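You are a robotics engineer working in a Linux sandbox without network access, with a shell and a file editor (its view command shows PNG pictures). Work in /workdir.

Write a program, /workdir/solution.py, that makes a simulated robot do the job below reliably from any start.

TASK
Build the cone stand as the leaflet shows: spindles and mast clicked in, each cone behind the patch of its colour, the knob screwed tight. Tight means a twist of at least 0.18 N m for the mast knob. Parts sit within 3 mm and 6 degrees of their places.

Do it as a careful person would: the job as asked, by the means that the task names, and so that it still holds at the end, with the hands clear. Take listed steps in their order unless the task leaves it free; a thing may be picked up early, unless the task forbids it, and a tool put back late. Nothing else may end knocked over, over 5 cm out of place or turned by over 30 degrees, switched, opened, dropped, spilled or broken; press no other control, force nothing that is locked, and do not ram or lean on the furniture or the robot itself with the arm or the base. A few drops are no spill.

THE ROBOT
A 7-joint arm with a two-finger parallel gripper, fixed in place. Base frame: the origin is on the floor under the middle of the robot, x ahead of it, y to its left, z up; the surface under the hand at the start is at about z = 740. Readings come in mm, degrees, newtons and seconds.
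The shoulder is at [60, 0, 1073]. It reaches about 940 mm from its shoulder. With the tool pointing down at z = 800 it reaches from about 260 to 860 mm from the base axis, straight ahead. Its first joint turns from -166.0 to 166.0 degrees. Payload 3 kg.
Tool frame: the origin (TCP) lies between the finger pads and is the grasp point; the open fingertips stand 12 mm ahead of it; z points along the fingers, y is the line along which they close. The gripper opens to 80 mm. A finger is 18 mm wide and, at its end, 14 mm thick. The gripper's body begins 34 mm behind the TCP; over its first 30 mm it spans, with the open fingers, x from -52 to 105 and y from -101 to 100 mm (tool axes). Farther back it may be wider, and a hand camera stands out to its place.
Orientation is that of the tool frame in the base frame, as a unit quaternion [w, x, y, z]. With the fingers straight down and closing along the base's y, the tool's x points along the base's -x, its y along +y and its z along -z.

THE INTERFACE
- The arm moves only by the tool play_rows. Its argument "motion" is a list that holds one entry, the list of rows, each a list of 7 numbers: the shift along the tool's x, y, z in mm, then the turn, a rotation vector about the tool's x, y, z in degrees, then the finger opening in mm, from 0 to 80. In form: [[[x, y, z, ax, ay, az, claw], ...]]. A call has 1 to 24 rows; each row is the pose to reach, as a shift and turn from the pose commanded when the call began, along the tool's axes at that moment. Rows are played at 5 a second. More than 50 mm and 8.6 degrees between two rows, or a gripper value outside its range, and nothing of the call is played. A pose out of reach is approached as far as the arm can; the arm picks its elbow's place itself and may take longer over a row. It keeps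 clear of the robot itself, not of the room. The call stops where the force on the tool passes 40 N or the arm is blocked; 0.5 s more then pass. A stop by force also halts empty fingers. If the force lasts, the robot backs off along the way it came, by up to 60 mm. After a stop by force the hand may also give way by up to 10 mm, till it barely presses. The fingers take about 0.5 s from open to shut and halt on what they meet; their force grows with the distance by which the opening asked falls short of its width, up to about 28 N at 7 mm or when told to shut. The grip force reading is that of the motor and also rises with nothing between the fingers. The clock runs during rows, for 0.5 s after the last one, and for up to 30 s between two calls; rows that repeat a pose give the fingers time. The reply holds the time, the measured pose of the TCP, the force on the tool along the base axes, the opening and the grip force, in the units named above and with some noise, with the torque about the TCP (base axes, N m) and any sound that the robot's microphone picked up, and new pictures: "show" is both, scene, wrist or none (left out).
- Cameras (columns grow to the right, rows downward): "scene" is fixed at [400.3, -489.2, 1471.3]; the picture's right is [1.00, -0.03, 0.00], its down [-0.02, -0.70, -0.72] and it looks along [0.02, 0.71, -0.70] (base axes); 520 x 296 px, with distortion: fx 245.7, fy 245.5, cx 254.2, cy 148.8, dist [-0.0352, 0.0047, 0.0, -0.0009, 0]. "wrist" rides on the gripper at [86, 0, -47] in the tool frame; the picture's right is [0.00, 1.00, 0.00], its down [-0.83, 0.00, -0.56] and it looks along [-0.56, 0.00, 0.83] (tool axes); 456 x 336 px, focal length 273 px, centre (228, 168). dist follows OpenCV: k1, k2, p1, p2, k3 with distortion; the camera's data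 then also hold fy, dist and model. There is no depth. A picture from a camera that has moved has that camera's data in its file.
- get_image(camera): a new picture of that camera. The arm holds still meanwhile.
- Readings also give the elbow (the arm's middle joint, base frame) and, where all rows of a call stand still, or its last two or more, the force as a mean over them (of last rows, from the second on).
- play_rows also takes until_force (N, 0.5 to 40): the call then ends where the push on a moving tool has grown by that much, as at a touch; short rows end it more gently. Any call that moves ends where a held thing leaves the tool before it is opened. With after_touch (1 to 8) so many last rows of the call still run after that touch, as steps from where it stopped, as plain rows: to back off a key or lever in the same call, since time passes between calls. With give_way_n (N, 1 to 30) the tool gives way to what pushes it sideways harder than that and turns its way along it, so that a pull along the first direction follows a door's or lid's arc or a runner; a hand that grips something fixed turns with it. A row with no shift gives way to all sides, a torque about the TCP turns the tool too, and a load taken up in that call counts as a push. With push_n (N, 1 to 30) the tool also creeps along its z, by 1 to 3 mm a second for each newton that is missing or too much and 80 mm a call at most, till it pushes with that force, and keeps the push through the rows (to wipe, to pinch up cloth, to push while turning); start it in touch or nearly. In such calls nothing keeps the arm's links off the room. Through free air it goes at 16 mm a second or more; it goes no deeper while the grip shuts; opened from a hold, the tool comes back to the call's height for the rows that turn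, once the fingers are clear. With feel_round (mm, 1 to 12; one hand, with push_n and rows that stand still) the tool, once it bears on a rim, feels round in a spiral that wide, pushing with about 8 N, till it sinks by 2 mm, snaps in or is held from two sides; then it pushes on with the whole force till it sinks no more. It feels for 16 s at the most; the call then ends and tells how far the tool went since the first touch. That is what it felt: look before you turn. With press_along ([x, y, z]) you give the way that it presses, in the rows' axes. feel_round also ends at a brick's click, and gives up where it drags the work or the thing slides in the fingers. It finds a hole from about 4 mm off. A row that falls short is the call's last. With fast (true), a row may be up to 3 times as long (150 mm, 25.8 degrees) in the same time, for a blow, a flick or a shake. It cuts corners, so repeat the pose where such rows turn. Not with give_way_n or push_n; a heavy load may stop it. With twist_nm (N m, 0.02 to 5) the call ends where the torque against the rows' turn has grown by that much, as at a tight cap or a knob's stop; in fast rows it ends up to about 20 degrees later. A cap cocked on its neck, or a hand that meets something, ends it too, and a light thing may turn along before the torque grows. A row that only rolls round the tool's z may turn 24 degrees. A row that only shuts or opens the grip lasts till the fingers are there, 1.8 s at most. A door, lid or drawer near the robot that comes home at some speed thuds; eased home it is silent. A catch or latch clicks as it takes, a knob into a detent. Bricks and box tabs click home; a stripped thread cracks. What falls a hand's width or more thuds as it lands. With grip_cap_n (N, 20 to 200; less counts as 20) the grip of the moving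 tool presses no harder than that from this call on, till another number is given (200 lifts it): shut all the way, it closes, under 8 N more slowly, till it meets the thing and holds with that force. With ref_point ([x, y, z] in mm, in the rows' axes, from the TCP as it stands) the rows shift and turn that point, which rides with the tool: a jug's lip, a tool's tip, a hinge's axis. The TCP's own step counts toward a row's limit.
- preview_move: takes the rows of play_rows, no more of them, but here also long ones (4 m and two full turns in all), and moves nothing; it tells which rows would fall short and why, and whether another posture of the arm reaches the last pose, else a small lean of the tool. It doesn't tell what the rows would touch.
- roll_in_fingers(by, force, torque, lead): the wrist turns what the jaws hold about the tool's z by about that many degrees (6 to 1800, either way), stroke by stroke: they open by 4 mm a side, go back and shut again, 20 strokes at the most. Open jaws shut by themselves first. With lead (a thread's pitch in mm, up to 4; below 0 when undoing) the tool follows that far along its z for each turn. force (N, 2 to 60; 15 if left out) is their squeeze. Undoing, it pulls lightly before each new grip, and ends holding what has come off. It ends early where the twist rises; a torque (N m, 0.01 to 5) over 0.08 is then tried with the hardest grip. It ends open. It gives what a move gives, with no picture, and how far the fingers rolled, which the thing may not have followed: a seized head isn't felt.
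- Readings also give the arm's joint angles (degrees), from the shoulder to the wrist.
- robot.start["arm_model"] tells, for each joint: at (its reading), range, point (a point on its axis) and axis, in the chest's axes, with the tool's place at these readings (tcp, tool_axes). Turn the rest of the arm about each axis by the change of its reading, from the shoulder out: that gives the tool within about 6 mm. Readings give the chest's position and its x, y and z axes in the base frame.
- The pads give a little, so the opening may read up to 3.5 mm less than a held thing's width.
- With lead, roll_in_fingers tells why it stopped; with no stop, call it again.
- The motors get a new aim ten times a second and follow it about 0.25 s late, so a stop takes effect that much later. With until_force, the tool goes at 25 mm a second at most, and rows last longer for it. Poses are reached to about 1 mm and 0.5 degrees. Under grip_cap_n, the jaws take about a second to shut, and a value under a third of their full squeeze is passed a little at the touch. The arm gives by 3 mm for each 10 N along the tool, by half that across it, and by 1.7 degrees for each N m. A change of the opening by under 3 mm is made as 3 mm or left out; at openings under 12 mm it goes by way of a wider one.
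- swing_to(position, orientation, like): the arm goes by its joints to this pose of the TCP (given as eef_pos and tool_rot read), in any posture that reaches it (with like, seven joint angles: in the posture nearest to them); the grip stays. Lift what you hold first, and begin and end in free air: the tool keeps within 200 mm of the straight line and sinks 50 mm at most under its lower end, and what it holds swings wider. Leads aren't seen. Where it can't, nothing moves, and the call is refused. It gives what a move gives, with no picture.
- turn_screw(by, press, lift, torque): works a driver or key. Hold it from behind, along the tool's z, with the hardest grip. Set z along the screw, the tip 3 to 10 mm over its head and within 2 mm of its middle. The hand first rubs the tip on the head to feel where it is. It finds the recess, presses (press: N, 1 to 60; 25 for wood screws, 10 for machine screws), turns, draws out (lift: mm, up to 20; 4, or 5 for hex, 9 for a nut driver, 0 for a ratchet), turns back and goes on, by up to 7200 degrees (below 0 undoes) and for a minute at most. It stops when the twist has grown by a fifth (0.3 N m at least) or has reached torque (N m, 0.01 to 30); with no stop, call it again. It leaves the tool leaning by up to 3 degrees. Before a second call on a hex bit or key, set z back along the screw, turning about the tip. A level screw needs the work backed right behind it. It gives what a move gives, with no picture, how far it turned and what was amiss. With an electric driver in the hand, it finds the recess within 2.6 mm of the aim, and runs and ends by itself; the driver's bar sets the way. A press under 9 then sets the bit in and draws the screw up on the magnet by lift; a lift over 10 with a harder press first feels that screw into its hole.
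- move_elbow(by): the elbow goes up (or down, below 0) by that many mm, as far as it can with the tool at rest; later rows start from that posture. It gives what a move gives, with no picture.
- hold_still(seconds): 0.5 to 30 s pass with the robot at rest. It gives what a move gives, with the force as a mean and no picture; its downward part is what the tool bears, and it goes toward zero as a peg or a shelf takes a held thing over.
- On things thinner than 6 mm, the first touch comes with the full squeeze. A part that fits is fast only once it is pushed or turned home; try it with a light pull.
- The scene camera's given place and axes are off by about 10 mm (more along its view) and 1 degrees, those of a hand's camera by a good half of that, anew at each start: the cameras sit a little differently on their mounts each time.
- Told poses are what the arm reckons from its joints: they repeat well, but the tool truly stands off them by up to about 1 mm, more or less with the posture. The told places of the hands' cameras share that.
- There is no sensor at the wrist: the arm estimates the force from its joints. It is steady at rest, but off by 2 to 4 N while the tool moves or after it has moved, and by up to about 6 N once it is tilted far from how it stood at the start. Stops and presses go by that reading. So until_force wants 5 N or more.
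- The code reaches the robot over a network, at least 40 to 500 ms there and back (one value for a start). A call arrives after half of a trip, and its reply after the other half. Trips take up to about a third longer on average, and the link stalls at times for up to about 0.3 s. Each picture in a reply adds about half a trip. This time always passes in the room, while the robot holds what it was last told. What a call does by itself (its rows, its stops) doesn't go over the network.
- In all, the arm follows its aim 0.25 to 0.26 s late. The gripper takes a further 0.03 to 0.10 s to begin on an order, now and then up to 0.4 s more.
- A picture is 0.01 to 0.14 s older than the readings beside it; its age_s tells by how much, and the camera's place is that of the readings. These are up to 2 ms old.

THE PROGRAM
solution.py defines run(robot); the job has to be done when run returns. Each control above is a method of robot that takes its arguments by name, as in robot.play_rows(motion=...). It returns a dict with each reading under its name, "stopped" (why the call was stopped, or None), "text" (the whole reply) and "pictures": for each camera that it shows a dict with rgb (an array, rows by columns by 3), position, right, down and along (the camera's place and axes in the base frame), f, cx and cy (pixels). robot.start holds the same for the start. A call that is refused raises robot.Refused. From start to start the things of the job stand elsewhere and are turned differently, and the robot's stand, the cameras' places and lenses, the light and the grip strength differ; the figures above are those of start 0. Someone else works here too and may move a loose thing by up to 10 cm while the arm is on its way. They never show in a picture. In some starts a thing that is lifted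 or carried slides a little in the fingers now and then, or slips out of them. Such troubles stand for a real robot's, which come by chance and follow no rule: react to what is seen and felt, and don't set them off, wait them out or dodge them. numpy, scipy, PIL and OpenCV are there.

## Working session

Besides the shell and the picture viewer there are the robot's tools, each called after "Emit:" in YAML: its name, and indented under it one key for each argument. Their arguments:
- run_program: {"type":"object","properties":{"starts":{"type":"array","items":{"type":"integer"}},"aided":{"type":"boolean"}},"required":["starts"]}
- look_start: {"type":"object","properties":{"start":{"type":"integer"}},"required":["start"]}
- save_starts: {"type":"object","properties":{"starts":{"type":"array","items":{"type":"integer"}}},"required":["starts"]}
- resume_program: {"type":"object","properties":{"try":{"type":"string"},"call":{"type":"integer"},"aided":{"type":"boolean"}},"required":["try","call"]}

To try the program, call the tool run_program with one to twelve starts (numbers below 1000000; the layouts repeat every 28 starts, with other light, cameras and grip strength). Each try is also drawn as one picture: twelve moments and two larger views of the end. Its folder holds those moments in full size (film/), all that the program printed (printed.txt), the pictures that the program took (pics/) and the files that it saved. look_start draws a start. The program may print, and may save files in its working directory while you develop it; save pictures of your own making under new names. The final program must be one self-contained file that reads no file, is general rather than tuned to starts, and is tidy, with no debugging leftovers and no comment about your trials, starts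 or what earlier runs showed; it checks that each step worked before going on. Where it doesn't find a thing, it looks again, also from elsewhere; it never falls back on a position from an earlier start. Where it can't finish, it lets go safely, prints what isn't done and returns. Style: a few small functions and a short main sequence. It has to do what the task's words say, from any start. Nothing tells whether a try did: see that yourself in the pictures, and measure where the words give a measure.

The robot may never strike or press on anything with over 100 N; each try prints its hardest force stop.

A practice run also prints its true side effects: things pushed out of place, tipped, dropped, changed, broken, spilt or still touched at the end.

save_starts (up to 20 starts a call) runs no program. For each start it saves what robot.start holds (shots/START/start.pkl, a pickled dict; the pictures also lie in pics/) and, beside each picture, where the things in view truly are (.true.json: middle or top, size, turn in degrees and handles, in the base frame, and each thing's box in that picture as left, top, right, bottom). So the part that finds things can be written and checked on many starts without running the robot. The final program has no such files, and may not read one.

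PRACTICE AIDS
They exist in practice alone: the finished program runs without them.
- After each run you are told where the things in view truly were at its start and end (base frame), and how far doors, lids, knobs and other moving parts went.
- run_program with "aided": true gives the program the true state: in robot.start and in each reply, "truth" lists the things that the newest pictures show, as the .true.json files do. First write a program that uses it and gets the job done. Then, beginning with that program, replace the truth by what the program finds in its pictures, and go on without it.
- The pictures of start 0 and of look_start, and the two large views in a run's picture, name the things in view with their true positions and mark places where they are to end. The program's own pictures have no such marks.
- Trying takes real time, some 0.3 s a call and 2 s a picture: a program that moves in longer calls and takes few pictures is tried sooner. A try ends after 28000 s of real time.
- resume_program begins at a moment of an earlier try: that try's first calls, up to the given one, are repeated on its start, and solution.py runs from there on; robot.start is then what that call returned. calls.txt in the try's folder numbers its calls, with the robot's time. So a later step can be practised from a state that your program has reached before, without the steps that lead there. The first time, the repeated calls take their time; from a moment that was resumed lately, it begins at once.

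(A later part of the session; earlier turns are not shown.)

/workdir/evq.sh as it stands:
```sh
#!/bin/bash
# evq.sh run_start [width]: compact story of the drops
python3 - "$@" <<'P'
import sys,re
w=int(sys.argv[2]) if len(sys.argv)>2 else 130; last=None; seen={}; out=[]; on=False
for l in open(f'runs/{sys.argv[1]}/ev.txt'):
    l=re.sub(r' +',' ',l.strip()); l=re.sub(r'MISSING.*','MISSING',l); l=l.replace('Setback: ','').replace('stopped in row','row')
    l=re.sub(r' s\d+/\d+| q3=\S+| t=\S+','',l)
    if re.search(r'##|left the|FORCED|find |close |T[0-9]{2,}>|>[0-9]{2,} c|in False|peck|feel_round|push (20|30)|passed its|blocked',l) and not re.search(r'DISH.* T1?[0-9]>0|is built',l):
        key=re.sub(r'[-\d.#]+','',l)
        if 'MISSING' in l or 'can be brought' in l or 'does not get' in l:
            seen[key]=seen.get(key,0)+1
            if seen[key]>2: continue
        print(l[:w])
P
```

Emit:
run_program:
  starts: [140,141,143,147,148,150,152,155,156,159,162,166]
  aided: true

```text
start 140: the program ran to its end; ended at 553 s after 237 calls; force stops 0; side effects: none; picture: runs/032_start140/film.png
truly, at the start (base frame, mm): cone stand base middle [694.0, 279.0, 760.0], turned -127.0 degrees; cone dish middle [314.0, 363.0, 752.0], turned -44.0 degrees; cone holder middle [427.0, 384.0, 765.0], turned -51.0 degrees; overlock cone middle [779.0, 80.0, 798.0], turned -144.0 degrees; cone dish middle [361.0, 251.0, 752.0], turned 133.0 degrees; cone holder middle [438.0, 489.0, 765.0], turned -173.0 degrees; overlock cone middle [729.0, 2.0, 798.0], turned 145.0 degrees; cone dish middle [346.0, 445.0, 752.0], turned 21.0 degrees; cone holder middle [389.0, 320.0, 765.0], turned 53.0 degrees; overlock cone middle [870.0, 31.0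, 798.0], turned -37.0 degrees; cone dish middle [468.0, 336.0, 752.0], turned -147.0 degrees; cone holder middle [525.0, 395.0, 765.0], turned -44.0 degrees; overlock cone middle [805.0, -61.0, 798.0], turned 65.0 degrees; thread guide bar middle [896.0, -58.0, 754.0], turned 53.0 degrees; spindle middle [570.0, 442.0, 788.0], turned -44.0 degrees; square mast middle [878.0, 116.0, 840.0], turned -37.0 degrees
truly, at the end (base frame, mm): cone stand base middle [694.0, 279.0, 760.0], turned -127.0 degrees; cone dish middle [314.0, 363.0, 752.0], turned -44.0 degrees; cone holder middle [427.0, 384.0, 765.0], turned -51.0 degrees; overlock cone middle [779.0, 80.0, 798.0], turned -144.0 degrees; cone dish middle [360.0, 251.0, 752.0], turned 133.0 degrees; cone holder middle [438.0, 489.0, 765.0], turned -173.0 degrees; overlock cone middle [729.0, 2.0, 798.0], turned 145.0 degrees; cone dish middle [346.0, 445.0, 752.0], turned 21.0 degrees; cone holder middle [389.0, 320.0, 765.0], turned 53.0 degrees; overlock cone middle [870.0, 31.0, 798.0], turned -37.0 degrees; cone dish middle [468.0, 336.0, 752.0], turned -147.0 degrees; cone holder middle [525.0, 395.0, 765.0], turned -44.0 degrees; overlock cone middle [805.0, -61.0, 798.0], turned 65.0 degrees; thread guide bar middle [896.0, -58.0, 754.0], turned 53.0 degrees; spindle middle [622.0, 186.0, 794.0], turned -67.0 degrees; spindle middle [665.0, 241.0, 794.0], turned -69.0 degrees
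The cone stand is built.

start 141: the program ran to its end; ended at 587 s after 273 calls; force stops 0; side effects: none; picture: runs/032_start141/film.png
truly, at the start (base frame, mm): cone stand base middle [607.0, 257.0, 760.0], turned -118.0 degrees; cone dish middle [211.0, 527.0, 750.0], turned 40.0 degrees; cone holder middle [412.0, 549.0, 765.0], turned -139.0 degrees; overlock cone middle [743.0, 153.0, 798.0], turned -43.0 degrees; cone dish middle [255.0, 357.0, 752.0], turned 101.0 degrees; cone holder middle [360.0, 535.0, 765.0], turned -132.0 degrees; overlock cone middle [675.0, 79.0, 798.0], turned -43.0 degrees; cone dish middle [299.0, 504.0, 752.0], turned -45.0 degrees; cone holder middle [243.0, 463.0, 765.0], turned -150.0 degrees; overlock cone middle [809.0, 92.0, 798.0], turned -43.0 degrees; cone dish middle [382.0, 350.0, 750.0], turned 45.0 degrees; cone holder middle [467.0, 488.0, 765.0], turned -7.0 degrees; overlock cone middle [756.0, 29.0, 798.0], turned 82.0 degrees; thread guide bar middle [827.0, 0.0, 754.0], turned 47.0 degrees; square mast middle [826.0, 176.0, 840.0], turned -43.0 degrees; mast knob middle [659.0, -5.0, 758.0], turned -43.0 degrees
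truly, at the end (base frame, mm): 
The cone stand is built.

start 143: the program ran to its end; ended at 1602 s after 708 calls; force stops 0; side effects: none; picture: runs/032_start143/film.png
truly, at the start (base frame, mm): cone stand base middle [682.0, 329.0, 760.0], turned 67.0 degrees; cone dish middle [340.0, 461.0, 752.0], turned -31.0 degrees; cone holder middle [534.0, 447.0, 765.0], turned 46.0 degrees; overlock cone middle [844.0, 210.0, 798.0], turned 125.0 degrees; cone dish middle [462.0, 374.0, 752.0], turned 112.0 degrees; cone holder middle [424.0, 626.0, 765.0], turned -45.0 degrees; overlock cone middle [769.0, 109.0, 798.0], turned -44.0 degrees; cone dish middle [378.0, 528.0, 752.0], turned 146.0 degrees; cone holder middle [459.0, 591.0, 765.0], turned -53.0 degrees; overlock cone middle [904.0, 117.0, 798.0], turned -44.0 degrees; cone dish middle [479.0, 476.0, 752.0], turned -40.0 degrees; cone holder middle [562.0, 498.0, 765.0], turned 153.0 degrees; overlock cone middle [834.0, 46.0, 798.0], turned -44.0 degrees; thread guide bar middle [919.0, 26.0, 754.0], turned 46.0 degrees; spindle middle [473.0, 671.0, 788.0], turned -40.0 degrees; spindle middle [516.0, 635.0, 788.0], turned -40.0 degrees
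truly, at the end (base frame, mm): cone stand base middle [698.0, 323.0, 760.0], turned 60.0 degrees; cone dish middle [340.0, 461.0, 752.0], turned -31.0 degrees; cone holder middle [534.0, 447.0, 765.0], turned 46.0 degrees; cone dish middle [462.0, 374.0, 752.0], turned 112.0 degrees; cone holder middle [424.0, 626.0, 765.0], turned -45.0 degrees; cone dish middle [378.0, 528.0, 752.0], turned 146.0 degrees; cone holder middle [459.0, 591.0, 765.0], turned -53.0 degrees; cone dish middle [479.0, 476.0, 752.0], turned -40.0 degrees; overlock cone middle [834.0, 46.0, 798.0], turned -44.0 degrees; thread guide bar middle [919.0, 26.0, 754.0], turned 46.0 degrees; mast knob middle [748.0, 38.0, 758.0], turned -127.0 degrees
truly, parts that move: tagging gun trigger slides from 0 (shut) to 14 (open) mm: -0 at the start, -0 to -0 on the way, -0 at the end
GAVE UP [('spindle', -118)]
The cone stand is built.

start 147: the program ran to its end; ended at 1799 s after 723 calls; force stops 0; side effects: none; picture: runs/032_start147/film.png
truly, at the start (base frame, mm): cone stand base middle [775.0, 322.0, 760.0], turned 34.0 degrees; cone dish middle [305.0, 540.0, 752.0], turned 124.0 degrees; cone holder middle [495.0, 348.0, 757.0], turned 161.0 degrees; overlock cone middle [845.0, 196.0, 798.0], turned -12.0 degrees; cone dish middle [407.0, 414.0, 752.0], turned -45.0 degrees; overlock cone middle [788.0, 124.0, 798.0], turned -45.0 degrees; cone dish middle [397.0, 581.0, 752.0], turned -140.0 degrees; overlock cone middle [923.0, 131.0, 798.0], turned -45.0 degrees; cone dish middle [511.0, 449.0, 752.0], turned 128.0 degrees; cone holder middle [561.0, 525.0, 765.0], turned -35.0 degrees; overlock cone middle [852.0, 60.0, 798.0], turned -45.0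 degrees; thread guide bar middle [937.0, 39.0, 754.0], turned 45.0 degrees; square mast middle [943.0, 214.0, 840.0], turned -45.0 degrees; mast knob middle [769.0, 40.0, 758.0], turned -45.0 degrees
truly, at the end (base frame, mm): cone stand base middle [764.0, 318.0, 760.0], turned 34.0 degrees; cone dish middle [305.0, 540.0, 752.0], turned 124.0 degrees; cone holder middle [495.0, 348.0, 757.0], turned 161.0 degrees; overlock cone middle [845.0, 196.0, 798.0], turned -12.0 degrees; cone dish middle [407.0, 414.0, 752.0], turned -45.0 degrees; overlock cone middle [788.0, 124.0, 798.0], turned -45.0 degrees; cone dish middle [397.0, 581.0, 752.0], turned -140.0 degrees; overlock cone middle [923.0, 131.0, 798.0], turned -45.0 degrees; cone dish middle [511.0, 449.0, 752.0], turned 127.0 degrees; cone holder middle [561.0, 525.0, 765.0], turned -35.0 degrees; overlock cone middle [852.0, 60.0, 798.0], turned -45.0 degrees; thread guide bar middle [937.0, 39.0, 754.0], turned 45.0 degrees; square mast middle [943.0, 214.0, 840.0], turned -45.0 degrees; mast knob middle [769.0, 40.0, 758.0], turned -45.0 degrees
truly, parts that move: pink gift box lid turns from 90 (shut) to 0 (open) degrees: -0 at the start, -0 to -0 on the way, -0 at the end
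GAVE UP [('spindle', -48), ('spindle', -118)]
The cone stand is built.

start 148: the program ran to its end; ended at 637 s after 279 calls; force stops 0; side effects: none; picture: runs/032_start148/film.png
truly, at the start (base frame, mm): cone stand base middle [369.0, 584.0, 760.0], turned 91.0 degrees; cone dish middle [-69.0, 437.0, 752.0], turned -4.0 degrees; cone holder middle [-103.0, 677.0, 765.0], turned 88.0 degrees; overlock cone middle [515.0, 644.0, 798.0], turned 3.0 degrees; cone dish middle [25.0, 432.0, 752.0], turned 151.0 degrees; cone holder middle [-9.0, 594.0, 765.0], turned -123.0 degrees; overlock cone middle [521.0, 544.0, 798.0], turned 3.0 degrees; cone dish middle [-97.0, 579.0, 752.0], turned 12.0 degrees; cone holder middle [1.0, 544.0, 765.0], turned -91.0 degrees; overlock cone middle [605.0, 648.0, 798.0], turned 3.0 degrees; cone dish middle [150.0, 511.0, 744.0], turned -100.0 degrees; cone holder middle [60.0, 582.0, 765.0], turned -152.0 degrees; overlock cone middle [610.0, 549.0, 798.0], turned 3.0 degrees; thread guide bar middle [683.0, 597.0, 754.0], turned 93.0 degrees; spindle middle [-90.0, 715.0, 788.0], turned -1.0 degrees; spindle middle [-34.0, 715.0, 788.0], turned -1.0 degrees
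truly, at the end (base frame, mm): cone stand base middle [369.0, 584.0, 760.0], turned 91.0 degrees; cone dish middle [-69.0, 437.0, 752.0], turned -3.0 degrees; cone holder middle [-104.0, 676.0, 765.0], turned 88.0 degrees; overlock cone middle [515.0, 644.0, 798.0], turned 3.0 degrees; cone dish middle [25.0, 432.0, 752.0], turned 151.0 degrees; cone holder middle [-9.0, 594.0, 765.0], turned -123.0 degrees; overlock cone middle [521.0, 544.0, 798.0], turned 3.0 degrees; cone dish middle [-97.0, 578.0, 752.0], turned 12.0 degrees; cone holder middle [1.0, 543.0, 765.0], turned -91.0 degrees; overlock cone middle [605.0, 648.0, 798.0], turned 3.0 degrees; cone dish middle [150.0, 511.0, 744.0], turned -100.0 degrees; cone holder middle [60.0, 582.0, 765.0], turned -151.0 degrees; thread guide bar middle [683.0, 597.0, 754.0], turned 93.0 degrees; spindle middle [370.0, 536.0, 794.0], turned -41.0 degrees; spindle middle [367.0, 632.0, 794.0], turned -37.0 degrees; spindle middle [366.0, 702.0, 794.0], turned -29.0 degrees
The cone stand is built.

start 150: the program ran to its end; ended at 583 s after 255 calls; force stops 0; side effects: none; picture: runs/032_start150/film.png
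truly, at the start (base frame, mm): cone stand base middle [688.0, 163.0, 760.0], turned 47.0 degrees; cone dish middle [224.0, 354.0, 752.0], turned 13.0 degrees; cone holder middle [354.0, 501.0, 765.0], turned 160.0 degrees; overlock cone middle [773.0, 62.0, 798.0], turned -40.0 degrees; cone dish middle [387.0, 235.0, 752.0], turned -10.0 degrees; cone holder middle [414.0, 463.0, 765.0], turned 93.0 degrees; overlock cone middle [708.0, -14.0, 798.0], turned -40.0 degrees; cone dish middle [318.0, 413.0, 752.0], turned 22.0 degrees; cone holder middle [351.0, 324.0, 765.0], turned 33.0 degrees; overlock cone middle [841.0, 4.0, 798.0], turned -40.0 degrees; cone dish middle [462.0, 296.0, 752.0], turned -71.0 degrees; cone holder middle [403.0, 347.0, 765.0], turned -16.0 degrees; overlock cone middle [777.0, -72.0, 798.0], turned -40.0 degrees; thread guide bar middle [863.0, -86.0, 754.0], turned 50.0 degrees; spindle middle [412.0, 525.0, 788.0], turned -43.0 degrees; spindle middle [453.0, 487.0, 788.0], turned -43.0 degrees
truly, at the end (base frame, mm): 
The cone stand is built.

start 152: the program ran to its end; ended at 1234 s after 513 calls; force stops 0; side effects: none; picture: runs/032_start152/film.png
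truly, at the start (base frame, mm): cone stand base middle [573.0, 140.0, 760.0], turned 91.0 degrees; cone dish middle [255.0, 329.0, 752.0], turned -53.0 degrees; cone holder middle [403.0, 260.0, 765.0], turned 22.0 degrees; overlock cone middle [775.0, 42.0, 798.0], turned -47.0 degrees; cone dish middle [324.0, 276.0, 752.0], turned -51.0 degrees; cone holder middle [398.0, 425.0, 765.0], turned 51.0 degrees; overlock cone middle [701.0, -26.0, 798.0], turned -47.0 degrees; cone dish middle [317.0, 424.0, 752.0], turned -155.0 degrees; cone holder middle [442.0, 378.0, 765.0], turned 122.0 degrees; overlock cone middle [836.0, -24.0, 798.0], turned -47.0 degrees; cone dish middle [393.0, 331.0, 752.0], turned -51.0 degrees; cone holder middle [481.0, 353.0, 765.0], turned -51.0 degrees; overlock cone middle [762.0, -92.0, 798.0], turned -47.0 degrees; thread guide bar middle [846.0, -116.0, 754.0], turned 43.0 degrees; spindle middle [425.0, 524.0, 788.0], turned -51.0 degrees; spindle middle [460.0, 481.0, 788.0], turned -51.0 degrees
truly, at the end (base frame, mm): cone stand base middle [573.0, 140.0, 760.0], turned 91.0 degrees; cone dish middle [256.0, 329.0, 752.0], turned -53.0 degrees; cone holder middle [404.0, 258.0, 765.0], turned 21.0 degrees; overlock cone middle [775.0, 42.0, 798.0], turned -47.0 degrees; cone dish middle [325.0, 275.0, 752.0], turned -52.0 degrees; cone holder middle [400.0, 423.0, 765.0], turned 50.0 degrees; overlock cone middle [701.0, -26.0, 798.0], turned -47.0 degrees; cone dish middle [319.0, 424.0, 752.0], turned -155.0 degrees; cone holder middle [444.0, 376.0, 765.0], turned 121.0 degrees; overlock cone middle [836.0, -24.0, 798.0], turned -47.0 degrees; cone dish middle [394.0, 330.0, 752.0], turned -51.0 degrees; cone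 holder middle [482.0, 351.0, 765.0], turned -51.0 degrees; overlock cone middle [762.0, -92.0, 798.0], turned -47.0 degrees; thread guide bar middle [846.0, -116.0, 754.0], turned 43.0 degrees; spindle middle [573.0, 92.0, 794.0], turned -99.0 degrees; spindle middle [572.0, 188.0, 794.0], turned -55.0 degrees
The cone stand is built.

start 155: the program ran to its end; ended at 616 s after 285 calls; force stops 0; side effects: none; picture: runs/032_start155/film.png
truly, at the start (base frame, mm): cone stand base middle [655.0, 90.0, 760.0], turned -137.0 degrees; cone dish middle [274.0, 317.0, 752.0], turned -126.0 degrees; cone holder middle [360.0, 427.0, 765.0], turned -141.0 degrees; overlock cone middle [816.0, 8.0, 798.0], turned -41.0 degrees; cone dish middle [322.0, 225.0, 752.0], turned -108.0 degrees; cone holder middle [410.0, 445.0, 765.0], turned -153.0 degrees; overlock cone middle [750.0, -67.0, 798.0], turned -41.0 degrees; cone dish middle [370.0, 356.0, 752.0], turned 109.0 degrees; cone holder middle [463.0, 375.0, 765.0], turned -107.0 degrees; overlock cone middle [883.0, -51.0, 798.0], turned -41.0 degrees; cone dish middle [463.0, 269.0, 752.0], turned -10.0 degrees; cone holder middle [519.0, 312.0, 765.0], turned -52.0 degrees; overlock cone middle [818.0, -126.0, 798.0], turned -41.0 degrees; thread guide bar middle [904.0, -142.0, 754.0], turned 49.0 degrees; spindle middle [468.0, 485.0, 788.0], turned -52.0 degrees; spindle middle [503.0, 441.0, 788.0], turned -52.0 degrees
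truly, at the end (base frame, mm): 
The cone stand is built.

start 156: the program ran to its end; ended at 923 s after 413 calls; force stops 0; side effects: none; picture: runs/032_start156/film.png
truly, at the start (base frame, mm): cone stand base middle [515.0, 266.0, 760.0], turned 62.0 degrees; cone dish middle [172.0, 377.0, 752.0], turned 37.0 degrees; cone holder middle [392.0, 482.0, 765.0], turned 62.0 degrees; overlock cone middle [718.0, 124.0, 798.0], turned -45.0 degrees; cone dish middle [305.0, 312.0, 752.0], turned 156.0 degrees; cone holder middle [334.0, 515.0, 765.0], turned -45.0 degrees; overlock cone middle [647.0, 53.0, 798.0], turned -45.0 degrees; cone dish middle [264.0, 469.0, 752.0], turned -45.0 degrees; cone holder middle [444.0, 385.0, 752.0], turned -129.0 degrees; overlock cone middle [781.0, 60.0, 798.0], turned -45.0 degrees; cone dish middle [330.0, 416.0, 752.0], turned -9.0 degrees; cone holder middle [389.0, 320.0, 752.0], turned -138.0 degrees; overlock cone middle [711.0, -11.0, 798.0], turned -45.0 degrees; thread guide bar middle [841.0, 33.0, 754.0], turned -133.0 degrees; spindle middle [340.0, 600.0, 788.0], turned -45.0 degrees; spindle middle [380.0, 561.0, 788.0], turned -45.0 degrees
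truly, at the end (base frame, mm): cone stand base middle [516.0, 266.0, 760.0], turned 62.0 degrees; cone dish middle [172.0, 377.0, 752.0], turned 37.0 degrees; overlock cone middle [718.0, 124.0, 798.0], turned -45.0 degrees; cone dish middle [305.0, 312.0, 752.0], turned 156.0 degrees; overlock cone middle [647.0, 53.0, 798.0], turned -45.0 degrees; cone dish middle [264.0, 469.0, 752.0], turned -45.0 degrees; overlock cone middle [781.0, 60.0, 798.0], turned -45.0 degrees; cone dish middle [330.0, 416.0, 752.0], turned -9.0 degrees; overlock cone middle [711.0, -11.0, 798.0], turned -45.0 degrees; thread guide bar middle [841.0, 33.0, 754.0], turned -133.0 degrees; spindle middle [493.0, 223.0, 794.0], turned -72.0 degrees; spindle middle [538.0, 309.0, 794.0], turned -78.0 degrees; spindle middle [570.0, 371.0, 794.0], turned -60.0 degrees; spindle middle [461.0, 161.0, 794.0], turned 150.0 degrees; square mast middle [801.0, 144.0, 840.0], turned -45.0 degrees; mast knob middle [628.0, -55.0, 758.0], turned -2.0 degrees
The cone stand is built.

start 159: the program ran to its end; ended at 544 s after 268 calls; force stops 0; side effects: none; picture: runs/032_start159/film.png
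truly, at the start (base frame, mm): cone stand base middle [610.0, 109.0, 760.0], turned -119.0 degrees; cone dish middle [264.0, 322.0, 752.0], turned 15.0 degrees; cone holder middle [514.0, 376.0, 765.0], turned -167.0 degrees; overlock cone middle [807.0, 27.0, 798.0], turned -38.0 degrees; cone dish middle [356.0, 206.0, 752.0], turned 30.0 degrees; cone holder middle [484.0, 177.0, 757.0], turned 64.0 degrees; overlock cone middle [746.0, -53.0, 798.0], turned -38.0 degrees; cone dish middle [394.0, 365.0, 752.0], turned 44.0 degrees; cone holder middle [513.0, 291.0, 765.0], turned 58.0 degrees; overlock cone middle [878.0, -28.0, 798.0], turned -38.0 degrees; cone dish middle [433.0, 299.0, 752.0], turned -45.0 degrees; cone holder middle [541.0, 332.0, 765.0], turned 34.0 degrees; overlock cone middle [817.0, -107.0, 798.0], turned -38.0 degrees; thread guide bar middle [904.0, -117.0, 754.0], turned 52.0 degrees; spindle middle [446.0, 494.0, 788.0], turned -45.0 degrees; spindle middle [486.0, 455.0, 788.0], turned -45.0 degrees
truly, at the end (base frame, mm): cone stand base middle [610.0, 109.0, 760.0], turned -119.0 degrees; cone dish middle [264.0, 323.0, 752.0], turned 15.0 degrees; overlock cone middle [807.0, 27.0, 798.0], turned -38.0 degrees; cone dish middle [356.0, 206.0, 752.0], turned 30.0 degrees; cone holder middle [484.0, 177.0, 757.0], turned 64.0 degrees; overlock cone middle [746.0, -53.0, 798.0], turned -38.0 degrees; cone dish middle [395.0, 365.0, 752.0], turned 44.0 degrees; cone holder middle [513.0, 291.0, 765.0], turned 58.0 degrees; overlock cone middle [878.0, -28.0, 798.0], turned -38.0 degrees; cone dish middle [433.0, 299.0, 752.0], turned -45.0 degrees; cone holder middle [541.0, 332.0, 765.0], turned 34.0 degrees; overlock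 cone middle [817.0, -107.0, 798.0], turned -38.0 degrees; thread guide bar middle [904.0, -117.0, 754.0], turned 52.0 degrees; spindle middle [553.0, 6.0, 794.0], turned -92.0 degrees; spindle middle [633.0, 151.0, 794.0], turned -74.0 degrees; spindle middle [587.0, 67.0, 794.0], turned 108.0 degrees
The cone stand is built.

start 162: the program ran to its end; ended at 1056 s after 429 calls; force stops 0; side effects: none; picture: runs/032_start162/film.png
truly, at the start (base frame, mm): cone stand base middle [762.0, 292.0, 760.0], turned 45.0 degrees; cone dish middle [297.0, 496.0, 752.0], turned 9.0 degrees; cone holder middle [373.0, 593.0, 765.0], turned -106.0 degrees; overlock cone middle [832.0, 206.0, 798.0], turned -132.0 degrees; cone dish middle [388.0, 436.0, 752.0], turned -50.0 degrees; cone holder middle [409.0, 539.0, 765.0], turned -74.0 degrees; overlock cone middle [779.0, 136.0, 798.0], turned -49.0 degrees; cone dish middle [453.0, 492.0, 752.0], turned -145.0 degrees; cone holder middle [507.0, 559.0, 765.0], turned -50.0 degrees; overlock cone middle [914.0, 134.0, 798.0], turned -49.0 degrees; cone dish middle [501.0, 345.0, 744.0], turned 158.0 degrees; cone holder middle [429.0, 611.0, 765.0], turned 100.0 degrees; overlock cone middle [838.0, 68.0, 798.0], turned -49.0 degrees; thread guide bar middle [921.0, 41.0, 754.0], turned 41.0 degrees; spindle middle [485.0, 686.0, 788.0], turned -50.0 degrees; spindle middle [521.0, 643.0, 788.0], turned -50.0 degrees
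truly, at the end (base frame, mm): cone stand base middle [788.0, 361.0, 760.0], turned 45.0 degrees; cone dish middle [297.0, 496.0, 752.0], turned 9.0 degrees; cone holder middle [372.0, 593.0, 765.0], turned -106.0 degrees; overlock cone middle [832.0, 206.0, 798.0], turned -132.0 degrees; cone dish middle [388.0, 436.0, 752.0], turned -50.0 degrees; cone holder middle [408.0, 539.0, 765.0], turned -74.0 degrees; overlock cone middle [779.0, 136.0, 798.0], turned -49.0 degrees; cone dish middle [453.0, 492.0, 752.0], turned -145.0 degrees; cone holder middle [507.0, 559.0, 765.0], turned -50.0 degrees; overlock cone middle [914.0, 134.0, 798.0], turned -49.0 degrees; cone dish middle [501.0, 345.0, 744.0], turned 158.0 degrees; cone holder middle [429.0, 611.0, 765.0], turned 100.0 degrees; overlock cone middle [838.0, 68.0, 798.0], turned -49.0 degrees; thread guide bar middle [921.0, 41.0, 754.0], turned 41.0 degrees; spindle middle [631.0, 181.0, 744.0], turned 157.0 degrees; spindle middle [705.0, 278.0, 794.0], turned -86.0 degrees
GAVE UP [('spindle', 118)]
The cone stand is built.

start 166: the program ran to its end; ended at 432 s after 226 calls; force stops 0; side effects: none; picture: runs/032_start166/film.png
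truly, at the start (base frame, mm): cone stand base middle [652.0, 333.0, 760.0], turned 68.0 degrees; cone dish middle [321.0, 462.0, 752.0], turned 6.0 degrees; cone holder middle [434.0, 649.0, 765.0], turned 17.0 degrees; overlock cone middle [817.0, 194.0, 798.0], turned 113.0 degrees; cone dish middle [402.0, 371.0, 752.0], turned -66.0 degrees; cone holder middle [475.0, 585.0, 765.0], turned -45.0 degrees; overlock cone middle [769.0, 125.0, 798.0], turned -44.0 degrees; cone dish middle [371.0, 573.0, 752.0], turned -106.0 degrees; cone holder middle [515.0, 546.0, 765.0], turned -45.0 degrees; overlock cone middle [906.0, 142.0, 798.0], turned 76.0 degrees; cone dish middle [506.0, 400.0, 750.0], turned 48.0 degrees; cone holder middle [551.0, 468.0, 765.0], turned -12.0 degrees; overlock cone middle [834.0, 62.0, 798.0], turned -44.0 degrees; thread guide bar middle [922.0, 56.0, 754.0], turned -130.0 degrees; spindle middle [482.0, 671.0, 788.0], turned -45.0 degrees; spindle middle [521.0, 631.0, 788.0], turned -45.0 degrees
truly, at the end (base frame, mm): cone stand base middle [652.0, 333.0, 760.0], turned 68.0 degrees; cone dish middle [321.0, 462.0, 752.0], turned 6.0 degrees; overlock cone middle [817.0, 194.0, 798.0], turned 113.0 degrees; cone dish middle [402.0, 371.0, 752.0], turned -66.0 degrees; overlock cone middle [769.0, 125.0, 798.0], turned -44.0 degrees; cone dish middle [371.0, 573.0, 752.0], turned -106.0 degrees; overlock cone middle [906.0, 142.0, 798.0], turned 76.0 degrees; cone dish middle [506.0, 400.0, 750.0], turned 48.0 degrees; cone holder middle [551.0, 468.0, 765.0], turned -12.0 degrees; overlock cone middle [834.0, 62.0, 798.0], turned -44.0 degrees; thread guide bar middle [922.0, 56.0, 754.0], turned -130.0 degrees; spindle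 middle [608.0, 224.0, 794.0], turned -88.0 degrees; spindle middle [634.0, 289.0, 794.0], turned -54.0 degrees; spindle middle [670.0, 378.0, 794.0], turned -64.0 degrees; spindle middle [697.0, 442.0, 794.0], turned -36.0 degrees; square mast middle [923.0, 217.0, 840.0], turned -44.0 degrees
The cone stand is built.
```

```bash
cd /workdir; grep -c "FORCED" runs/032_*/ev.txt | tr '\n' ' ' | sed 's/runs\/032_start//g; s/\/ev.txt//g'; echo; for s in 143 147 162; do echo "=== $s"; ./evq.sh 032_start$s 135 | head -42; done
```

```text
140:2 141:2 143:2 147:2 148:2 150:2 152:2 155:2 156:2 159:1 162:1 166:1 
=== 143
[70] FORCED DROP [711.2 458.1 863.4]
[71] ## the spindle is not where it was.
[85] find spindle #26 ['[655.5 515.9 745.3] T90 true[-1.5 -1.9 -1.3] T90']
[95] close spindle #30 q0.95 [655.6 514.6 746.2] T90
[95] SPINDLE at[655.6 514.6 746.2] T90>0 c13.1 lean0/90 r760/15>613/120 d0 tw0
[106] FORCED DROP [646.7 434.9 800.8]
[107] ## the spindle is not where it was.
[120] find spindle #36 ['[660.2 465.9 745.8] T90 ']
[130] close spindle #40 q0.94 [660. 466.2 746.4] T90
[130] SPINDLE at[660. 466.2 746.4] T90>90 c29.2 lean0/0 r774/86>609/9 d0 tw55
[142] row 9: the held thing left the tool; the commande [633.8, 402.7, 800.2] F [-0.2, 1.5, -1.7] gap 0.0
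[142] ## the spindle is not where it was.
[169] find spindle #50 ['[642.5 404.2 744.5] T90 true[-0.5 -0.2 -0.5] T90']
[180] close spindle #54 q0.95 [642. 404.3 745.8] T90
[180] SPINDLE at[642. 404.3 745.8] T90>90 c13.1 lean5/5 r702/61>580/4 d0 tw0
[208] SPINDLE at[570.3 301.2 745.5] T90>0 c12.2 lean20/70 r565/4>812/118 d0 tw0
[212] ## the spindle is not where it was.
[223] find spindle #66 [] MISSING
[260] find spindle #78 [] MISSING
[308] row 10: the held thing left the tool; the command [735.0, 451.9, 861.7] F [-1.7, 1.5, -0.8] gap 0.0
[308] ## the spindle is not where it was.
[320] find spindle #95 ['[746.4 452.4 759.6] T90 true[-0.4 -0.4 -1.6] T90', '[506.3 393.7 745.9] T90 true[-21.3 -25.7 -1.9] T90']
[330] close spindle #99 q0.78 [746.7 452.3 760. ] T90
[343] close spindle #103 q0.57 [502.5 388.9 749.1] T62
[343] find spindle #103 ['[485.5 369. 746.1] T90 true[-0.5 -1. -2.1] T90']
[353] close spindle #107 q0.97 [485. 368.3 746. ] T90
[353] SPINDLE at[746.7 452.3 760. ] T90>0 c19.0 lean25/65 r813/-72>810/133 d0 tw0
[385] peck (0, 0) -0.3
[438] ## the next part is not to be had.
[523] ## the next part is not to be had.
[616] ## the next part is not to be had.
[707] ## the next part is not to be had.
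[707] ## GAVE UP [('spindle', -118)]
=== 147
[91] FORCED DROP [824.4 416.9 860.2]
[92] ## the spindle is not where it was.
[104] find spindle #30 ['[867.1 480.7 744.5] T90 ']
[115] close spindle #34 q0.80 [866.9 479.7 744.7] T90
[124] FORCED DROP [647. 551.7 861.3]
[125] ## the spindle is not where it was.
[137] find spindle #39 ['[522.9 621.7 792.7] T2 true[-1.9 9.3 -4.7] T0']
[147] close spindle #43 q0.70 [521. 630.8 783.6] T0
[195] ## the spindle is not where it was.
[206] find spindle #54 ['[658.4 572.2 744.4] T90 ']
[218] close spindle #58 q0.84 [657.4 572.7 744.7] T90
[218] ## the next part is not to be had.
[233] find spindle #62 ['[657.2 572.8 745.5] T83 '] MISSING
[245] close spindle #66 q0.84 [657.4 572.8 744.4] T90
[284] find spindle #78 ['[866.6 479.7 745.2] T90 ']
[293] close spindle #82 q0.79 [867.4 479.9 744.1] T90
[293] ## the next part is not to be had.
[310] find spindle #86 ['[867.7 480.2 744.1] T90 ', '[655.8 574.6 744.6] T90 true[ 1.2 -2.6 -0.6] T90']
[320] close spindle #90 q0.78 [868.8 480.4 744.4] T90
[330] close spindle #94 q0.82 [657.6 572.3 744.9] T90
[330] ## the next part is not to be had.
[344] find spindle #98 ['[658.2 572.3 745. ] T84 ', '[862.1 482.7 744.9] T90 ']
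[354] close spindle #102 q0.84 [657. 572.8 744.7] T90
[366] close spindle #106 q0.79 [868.6 480.7 744.4] T90
[366] ## the next part is not to be had.
[381] find spindle #110 [] MISSING
[418] find spindle #122 ['[866.7 480. 745.2] T90 '] MISSING
[427] close spindle #126 q0.79 [868.6 480.6 744.3] T90
[463] find spindle #138 [] MISSING
[463] ## the next part is not to be had.
[547] ## the next part is not to be had.
[632] ## the next part is not to be had.
[685] find spindle #210 ['[1020.9 157. 786. ] T0 '] MISSING
[722] ## the next part is not to be had.
[722] ## GAVE UP [('spindle', -48), ('spindle', -118)]
=== 162
[113] FORCED DROP [592.1 566. 860.2]
[114] ## the spindle is not where it was.
[126] find spindle #34 ['[556.1 600.2 785.2] T0 true[-35.1 43.8 2.8] T0']
[138] close spindle #38 q0.75 [556.1 600.1 785.1] T0
[183] SPINDLE at[483.5 686.6 787.5] T0>90 c121.3 lean65/25 r807/125>572/75 d15 tw0
[211] SPINDLE at[593.2 212.2 743.9] T90>90 c102.4 lean0/0 r583/72>603/44 d0 tw0
[240] SPINDLE at[600. 210.9 744.6] T90>90 c102.6 lean0/0 r581/47>594/-16 d0 tw0
[267] SPINDLE at[600.3 240.2 743.5] T90>90 c102.2 lean0/0 r575/163>615/20 d0 tw0
[293] SPINDLE at[630.1 180. 744.2] T90>90 c102.9 lean0/0 r600/19>582/-44 d0 tw0
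[319] SPINDLE at[601.3 209.1 744.1] T90>90 c101.0 lean0/0 r582/135>582/135 d0 tw0
[346] SPINDLE at[600.9 209.1 744.3] T90>90 c103.7 lean0/0 r581/-45>597/108 d0 tw0
[374] SPINDLE at[630.5 181.6 744.1] T90>90 c102.6 lean0/0 r603/-70>602/-70 d0 tw0
[401] SPINDLE at[629.8 180.9 743.4] T90>90 c104.2 lean0/0 r608/112>581/52 d0 tw0
[428] ## GAVE UP [('spindle', 118)]
```

```bash
cd /workdir; ls; wc -l src/*.py; cat build.sh; cat src/i_main.py
```

```text
build.sh
c1.py
cal011.pkl
cal1.npy
cases.pkl
cfg.py
ed.py
ends.py
evq.sh
evs.sh
finds
g76.pkl
held.pkl
lib0.py
lib1.py
m.out
m1.out
m1.py
m2.out
m2.py
m3.py
m31.out
m4.py
m5.py
m51.out
m51b.out
m6.py
masts.pkl
meas.py
mk22.py
mkfind.py
mkrods.py
mock.py
mock2.py
mont.py
o0.txt
o1.txt
o2.txt
off.py
pics
prof
r1.out
r2.out
r3.out
rodfit.pkl
rods.pkl
rods.py
runs
scenes
shots
show.py
shw.py
slide.pkl
solution.py
sp22.pkl
src
src_v1
src_v2
src_v3a
src_v3b
src_v3c
src_v3d
src_v3e
src_v3f
src_v3g
src_v3h
src_v4a
src_v4b
start0
t1.py
t10.py
t11.py
t12.py
t13.py
t14.py
t15.py
t16.py
t17.py
t18.py
t19.py
t2.py
t20.py
t21.py
t22.py
t23.py
t24.py
t25.py
t26.out
t26.py
t27.py
t28.py
t29.py
t3.py
t30.py
t31.py
t32.py
t33.py
t34.py
t35.py
t36.py
t4.py
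t40.py
t41.py
t42.py
t43.py
t44.py
t45.py
t5.py
t50.py
t51.py
t52.py
t53.py
t6.py
t60.py
t61.py
t62.py
t63.py
t64.py
t65.py
t66.py
t67.py
t68.py
t69.py
t7.py
t70.py
t71.py
t72.py
t73.py
t74.py
t75.py
t76.py
t77.py
t78.py
t79.py
t8.py
t80.py
t81.py
t82.py
t83.py
t84.py
t85.py
t9.py
tab.py
tail_dbg.py
tail_drag.py
tail_drop.py
tail_prev.py
tail_reach.py
tail_survey.py
tail_x.py
trace.py
v
x_swing.py
   84 src/a_geometry.py
  180 src/b_parts.py
  253 src/c_vision.py
  346 src/d_scene.py
  174 src/e_arm.py
  290 src/f_plan.py
  117 src/g_look.py
  250 src/h_skills.py
  116 src/i_main.py
 1810 total
#!/bin/bash
cat src/[a-z]_*.py "$@" > solution.py && python3 -m pyflakes solution.py 2>/dev/null; python3 -c "import ast;ast.parse(open('solution.py').read())"; wc -l solution.py


# ---------------------------------------------------------------- the job

RETRIES = 12  # how many setbacks and detours a step may take


def leaflet_steps(scene, cones):
    """The leaflet's steps, each a list of parts and their places along the base, the farthest first."""
    slots = sorted(SLOTS, key=lambda x: -radius_of(to_world(scene.base.pose, (x, 0, 0))))
    rows = [[(kind, x) for x in slots] for kind in (SPINDLE, DISH, HOLDER)]
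    return [*rows, [(cones[x], x) for x in slots], [(MAST, 0)], [(BAR, 0)], [(KNOB, 0)]]


def choose(scene, planner, step, parts):
    """The first entry of a step that the planner finds a grasp for, and the best: cheap, and with a short way to go."""
    for kind, x in step:
        seat = scene.base.pose @ frame((x, 0, kind.seat))
        grasps = [planner(scene, part, seat) for part in parts if part.kind is kind]
        grasps = [grasp for grasp in grasps if grasp.part]
        if grasps:
            return (kind, x), min(grasps, key=lambda grasp: grasp.cost + length(grasp.part.middle - seat[:3, 3]) / 40)
    return None, None


def advance(arm, scene, step):
    """Mounts one part of a step, or else puts one to where it can be taken better; first what lies by the base."""
    parts = [part for part in scene.loose if any(part.kind is kind for kind, _ in step)]
    urgent = [part for part in parts if tilt_of(part.pose) > 20 and scene.base.distance(part.middle) < 80]
    for group, planner in product((urgent, [part for part in parts if part not in urgent]), (plan, plan_detour)):
        entry, grasp = choose(scene, planner, step, group)
        if grasp and planner is plan:
            mount(arm, scene, grasp)
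            return step.remove(entry)
        if grasp:
            pick(arm, scene, grasp)
            set_down(arm, scene, grasp.end, grasp.drop)
            return take_stock(arm, scene, grasp.part.middle)
    dislodge(arm, scene, [part for part in parts if not part.in_stand])


def dislodge(arm, scene, parts):
    """Pushes one of the parts to where it can be taken; if none can be pushed, they are looked for anew."""
    for part in parts:
        push = plan_push(scene, part)
        if push:
            push_aside(arm, scene, *push)
            scene.forget(part)
            return take_stock(arm, scene, arm.pose[:3, 3])
    for part in parts:
        scene.refuted.append(part)
        scene.forget(part)
    raise Trouble('the next part is not to be had')


def free_hand(arm, scene):
    """Puts a held part back where it lay, and draws the hand up."""
    if arm.held:
        set_down(arm, scene, arm.origin)
    else:
        let_go(arm)


def work_off(arm, scene, step):
    """Mounts the parts of a step; after a setback it frees the hand and takes stock."""
    place = None
    for _ in range(len(step) + RETRIES):
        try:
            if place is not None:
                free_hand(arm, scene)
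                take_stock(arm, scene, place)
                place = None
            advance(arm, scene, step)
        except Lost as lost:
            print(f'Setback: {lost}.')
            place = lost.part.middle
            scene.forget(lost.part)
        except Trouble as trouble:
            print(f'Setback: {trouble}.')
            place = (arm.origin if arm.held else arm.pose)[:3, 3]
            scene.shunned.append(arm.pose)
        if not step:
            return
    raise Trouble('too many setbacks')


def inspect(arm, scene):
    """Draws the hand clear, and looks at the finished stand from all sides."""
    views = look_round(arm, scene, scene.base.middle, 1060)
    scene.confirm(scene.base, views)
    for part, _ in scene.mounted:
        if part.kind not in (SPINDLE, DISH, HOLDER) and not scene.shows_seated(part, views):
            raise Trouble(f'a {part.kind.name} does not show at its place')


def undone(scene):
    """Names the parts that are not in their places."""
    wanted = Counter([kind.name for kind in 4 * (SPINDLE, DISH, HOLDER, CONE) + (MAST, BAR, KNOB)])
    left = wanted - Counter(part.kind.name for part, _ in scene.mounted)
    return ', '.join(f'{count} x {name}' for name, count in left.items()) or 'the last check'


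def run(robot):
    scene = Scene()
    arm = Arm(robot, scene.camera)
    try:
        cones = survey(arm, scene)
        draw_base_in(arm, scene)
        for step in leaflet_steps(scene, cones):
            work_off(arm, scene, step)
        inspect(arm, scene)
        print('The cone stand is built.')
    except (Trouble, robot.Refused) as trouble:
        print(f'Stopped: {trouble}. Not done: {undone(scene)}.')
        with suppress(Trouble, robot.Refused):
            free_hand(arm, scene)
```

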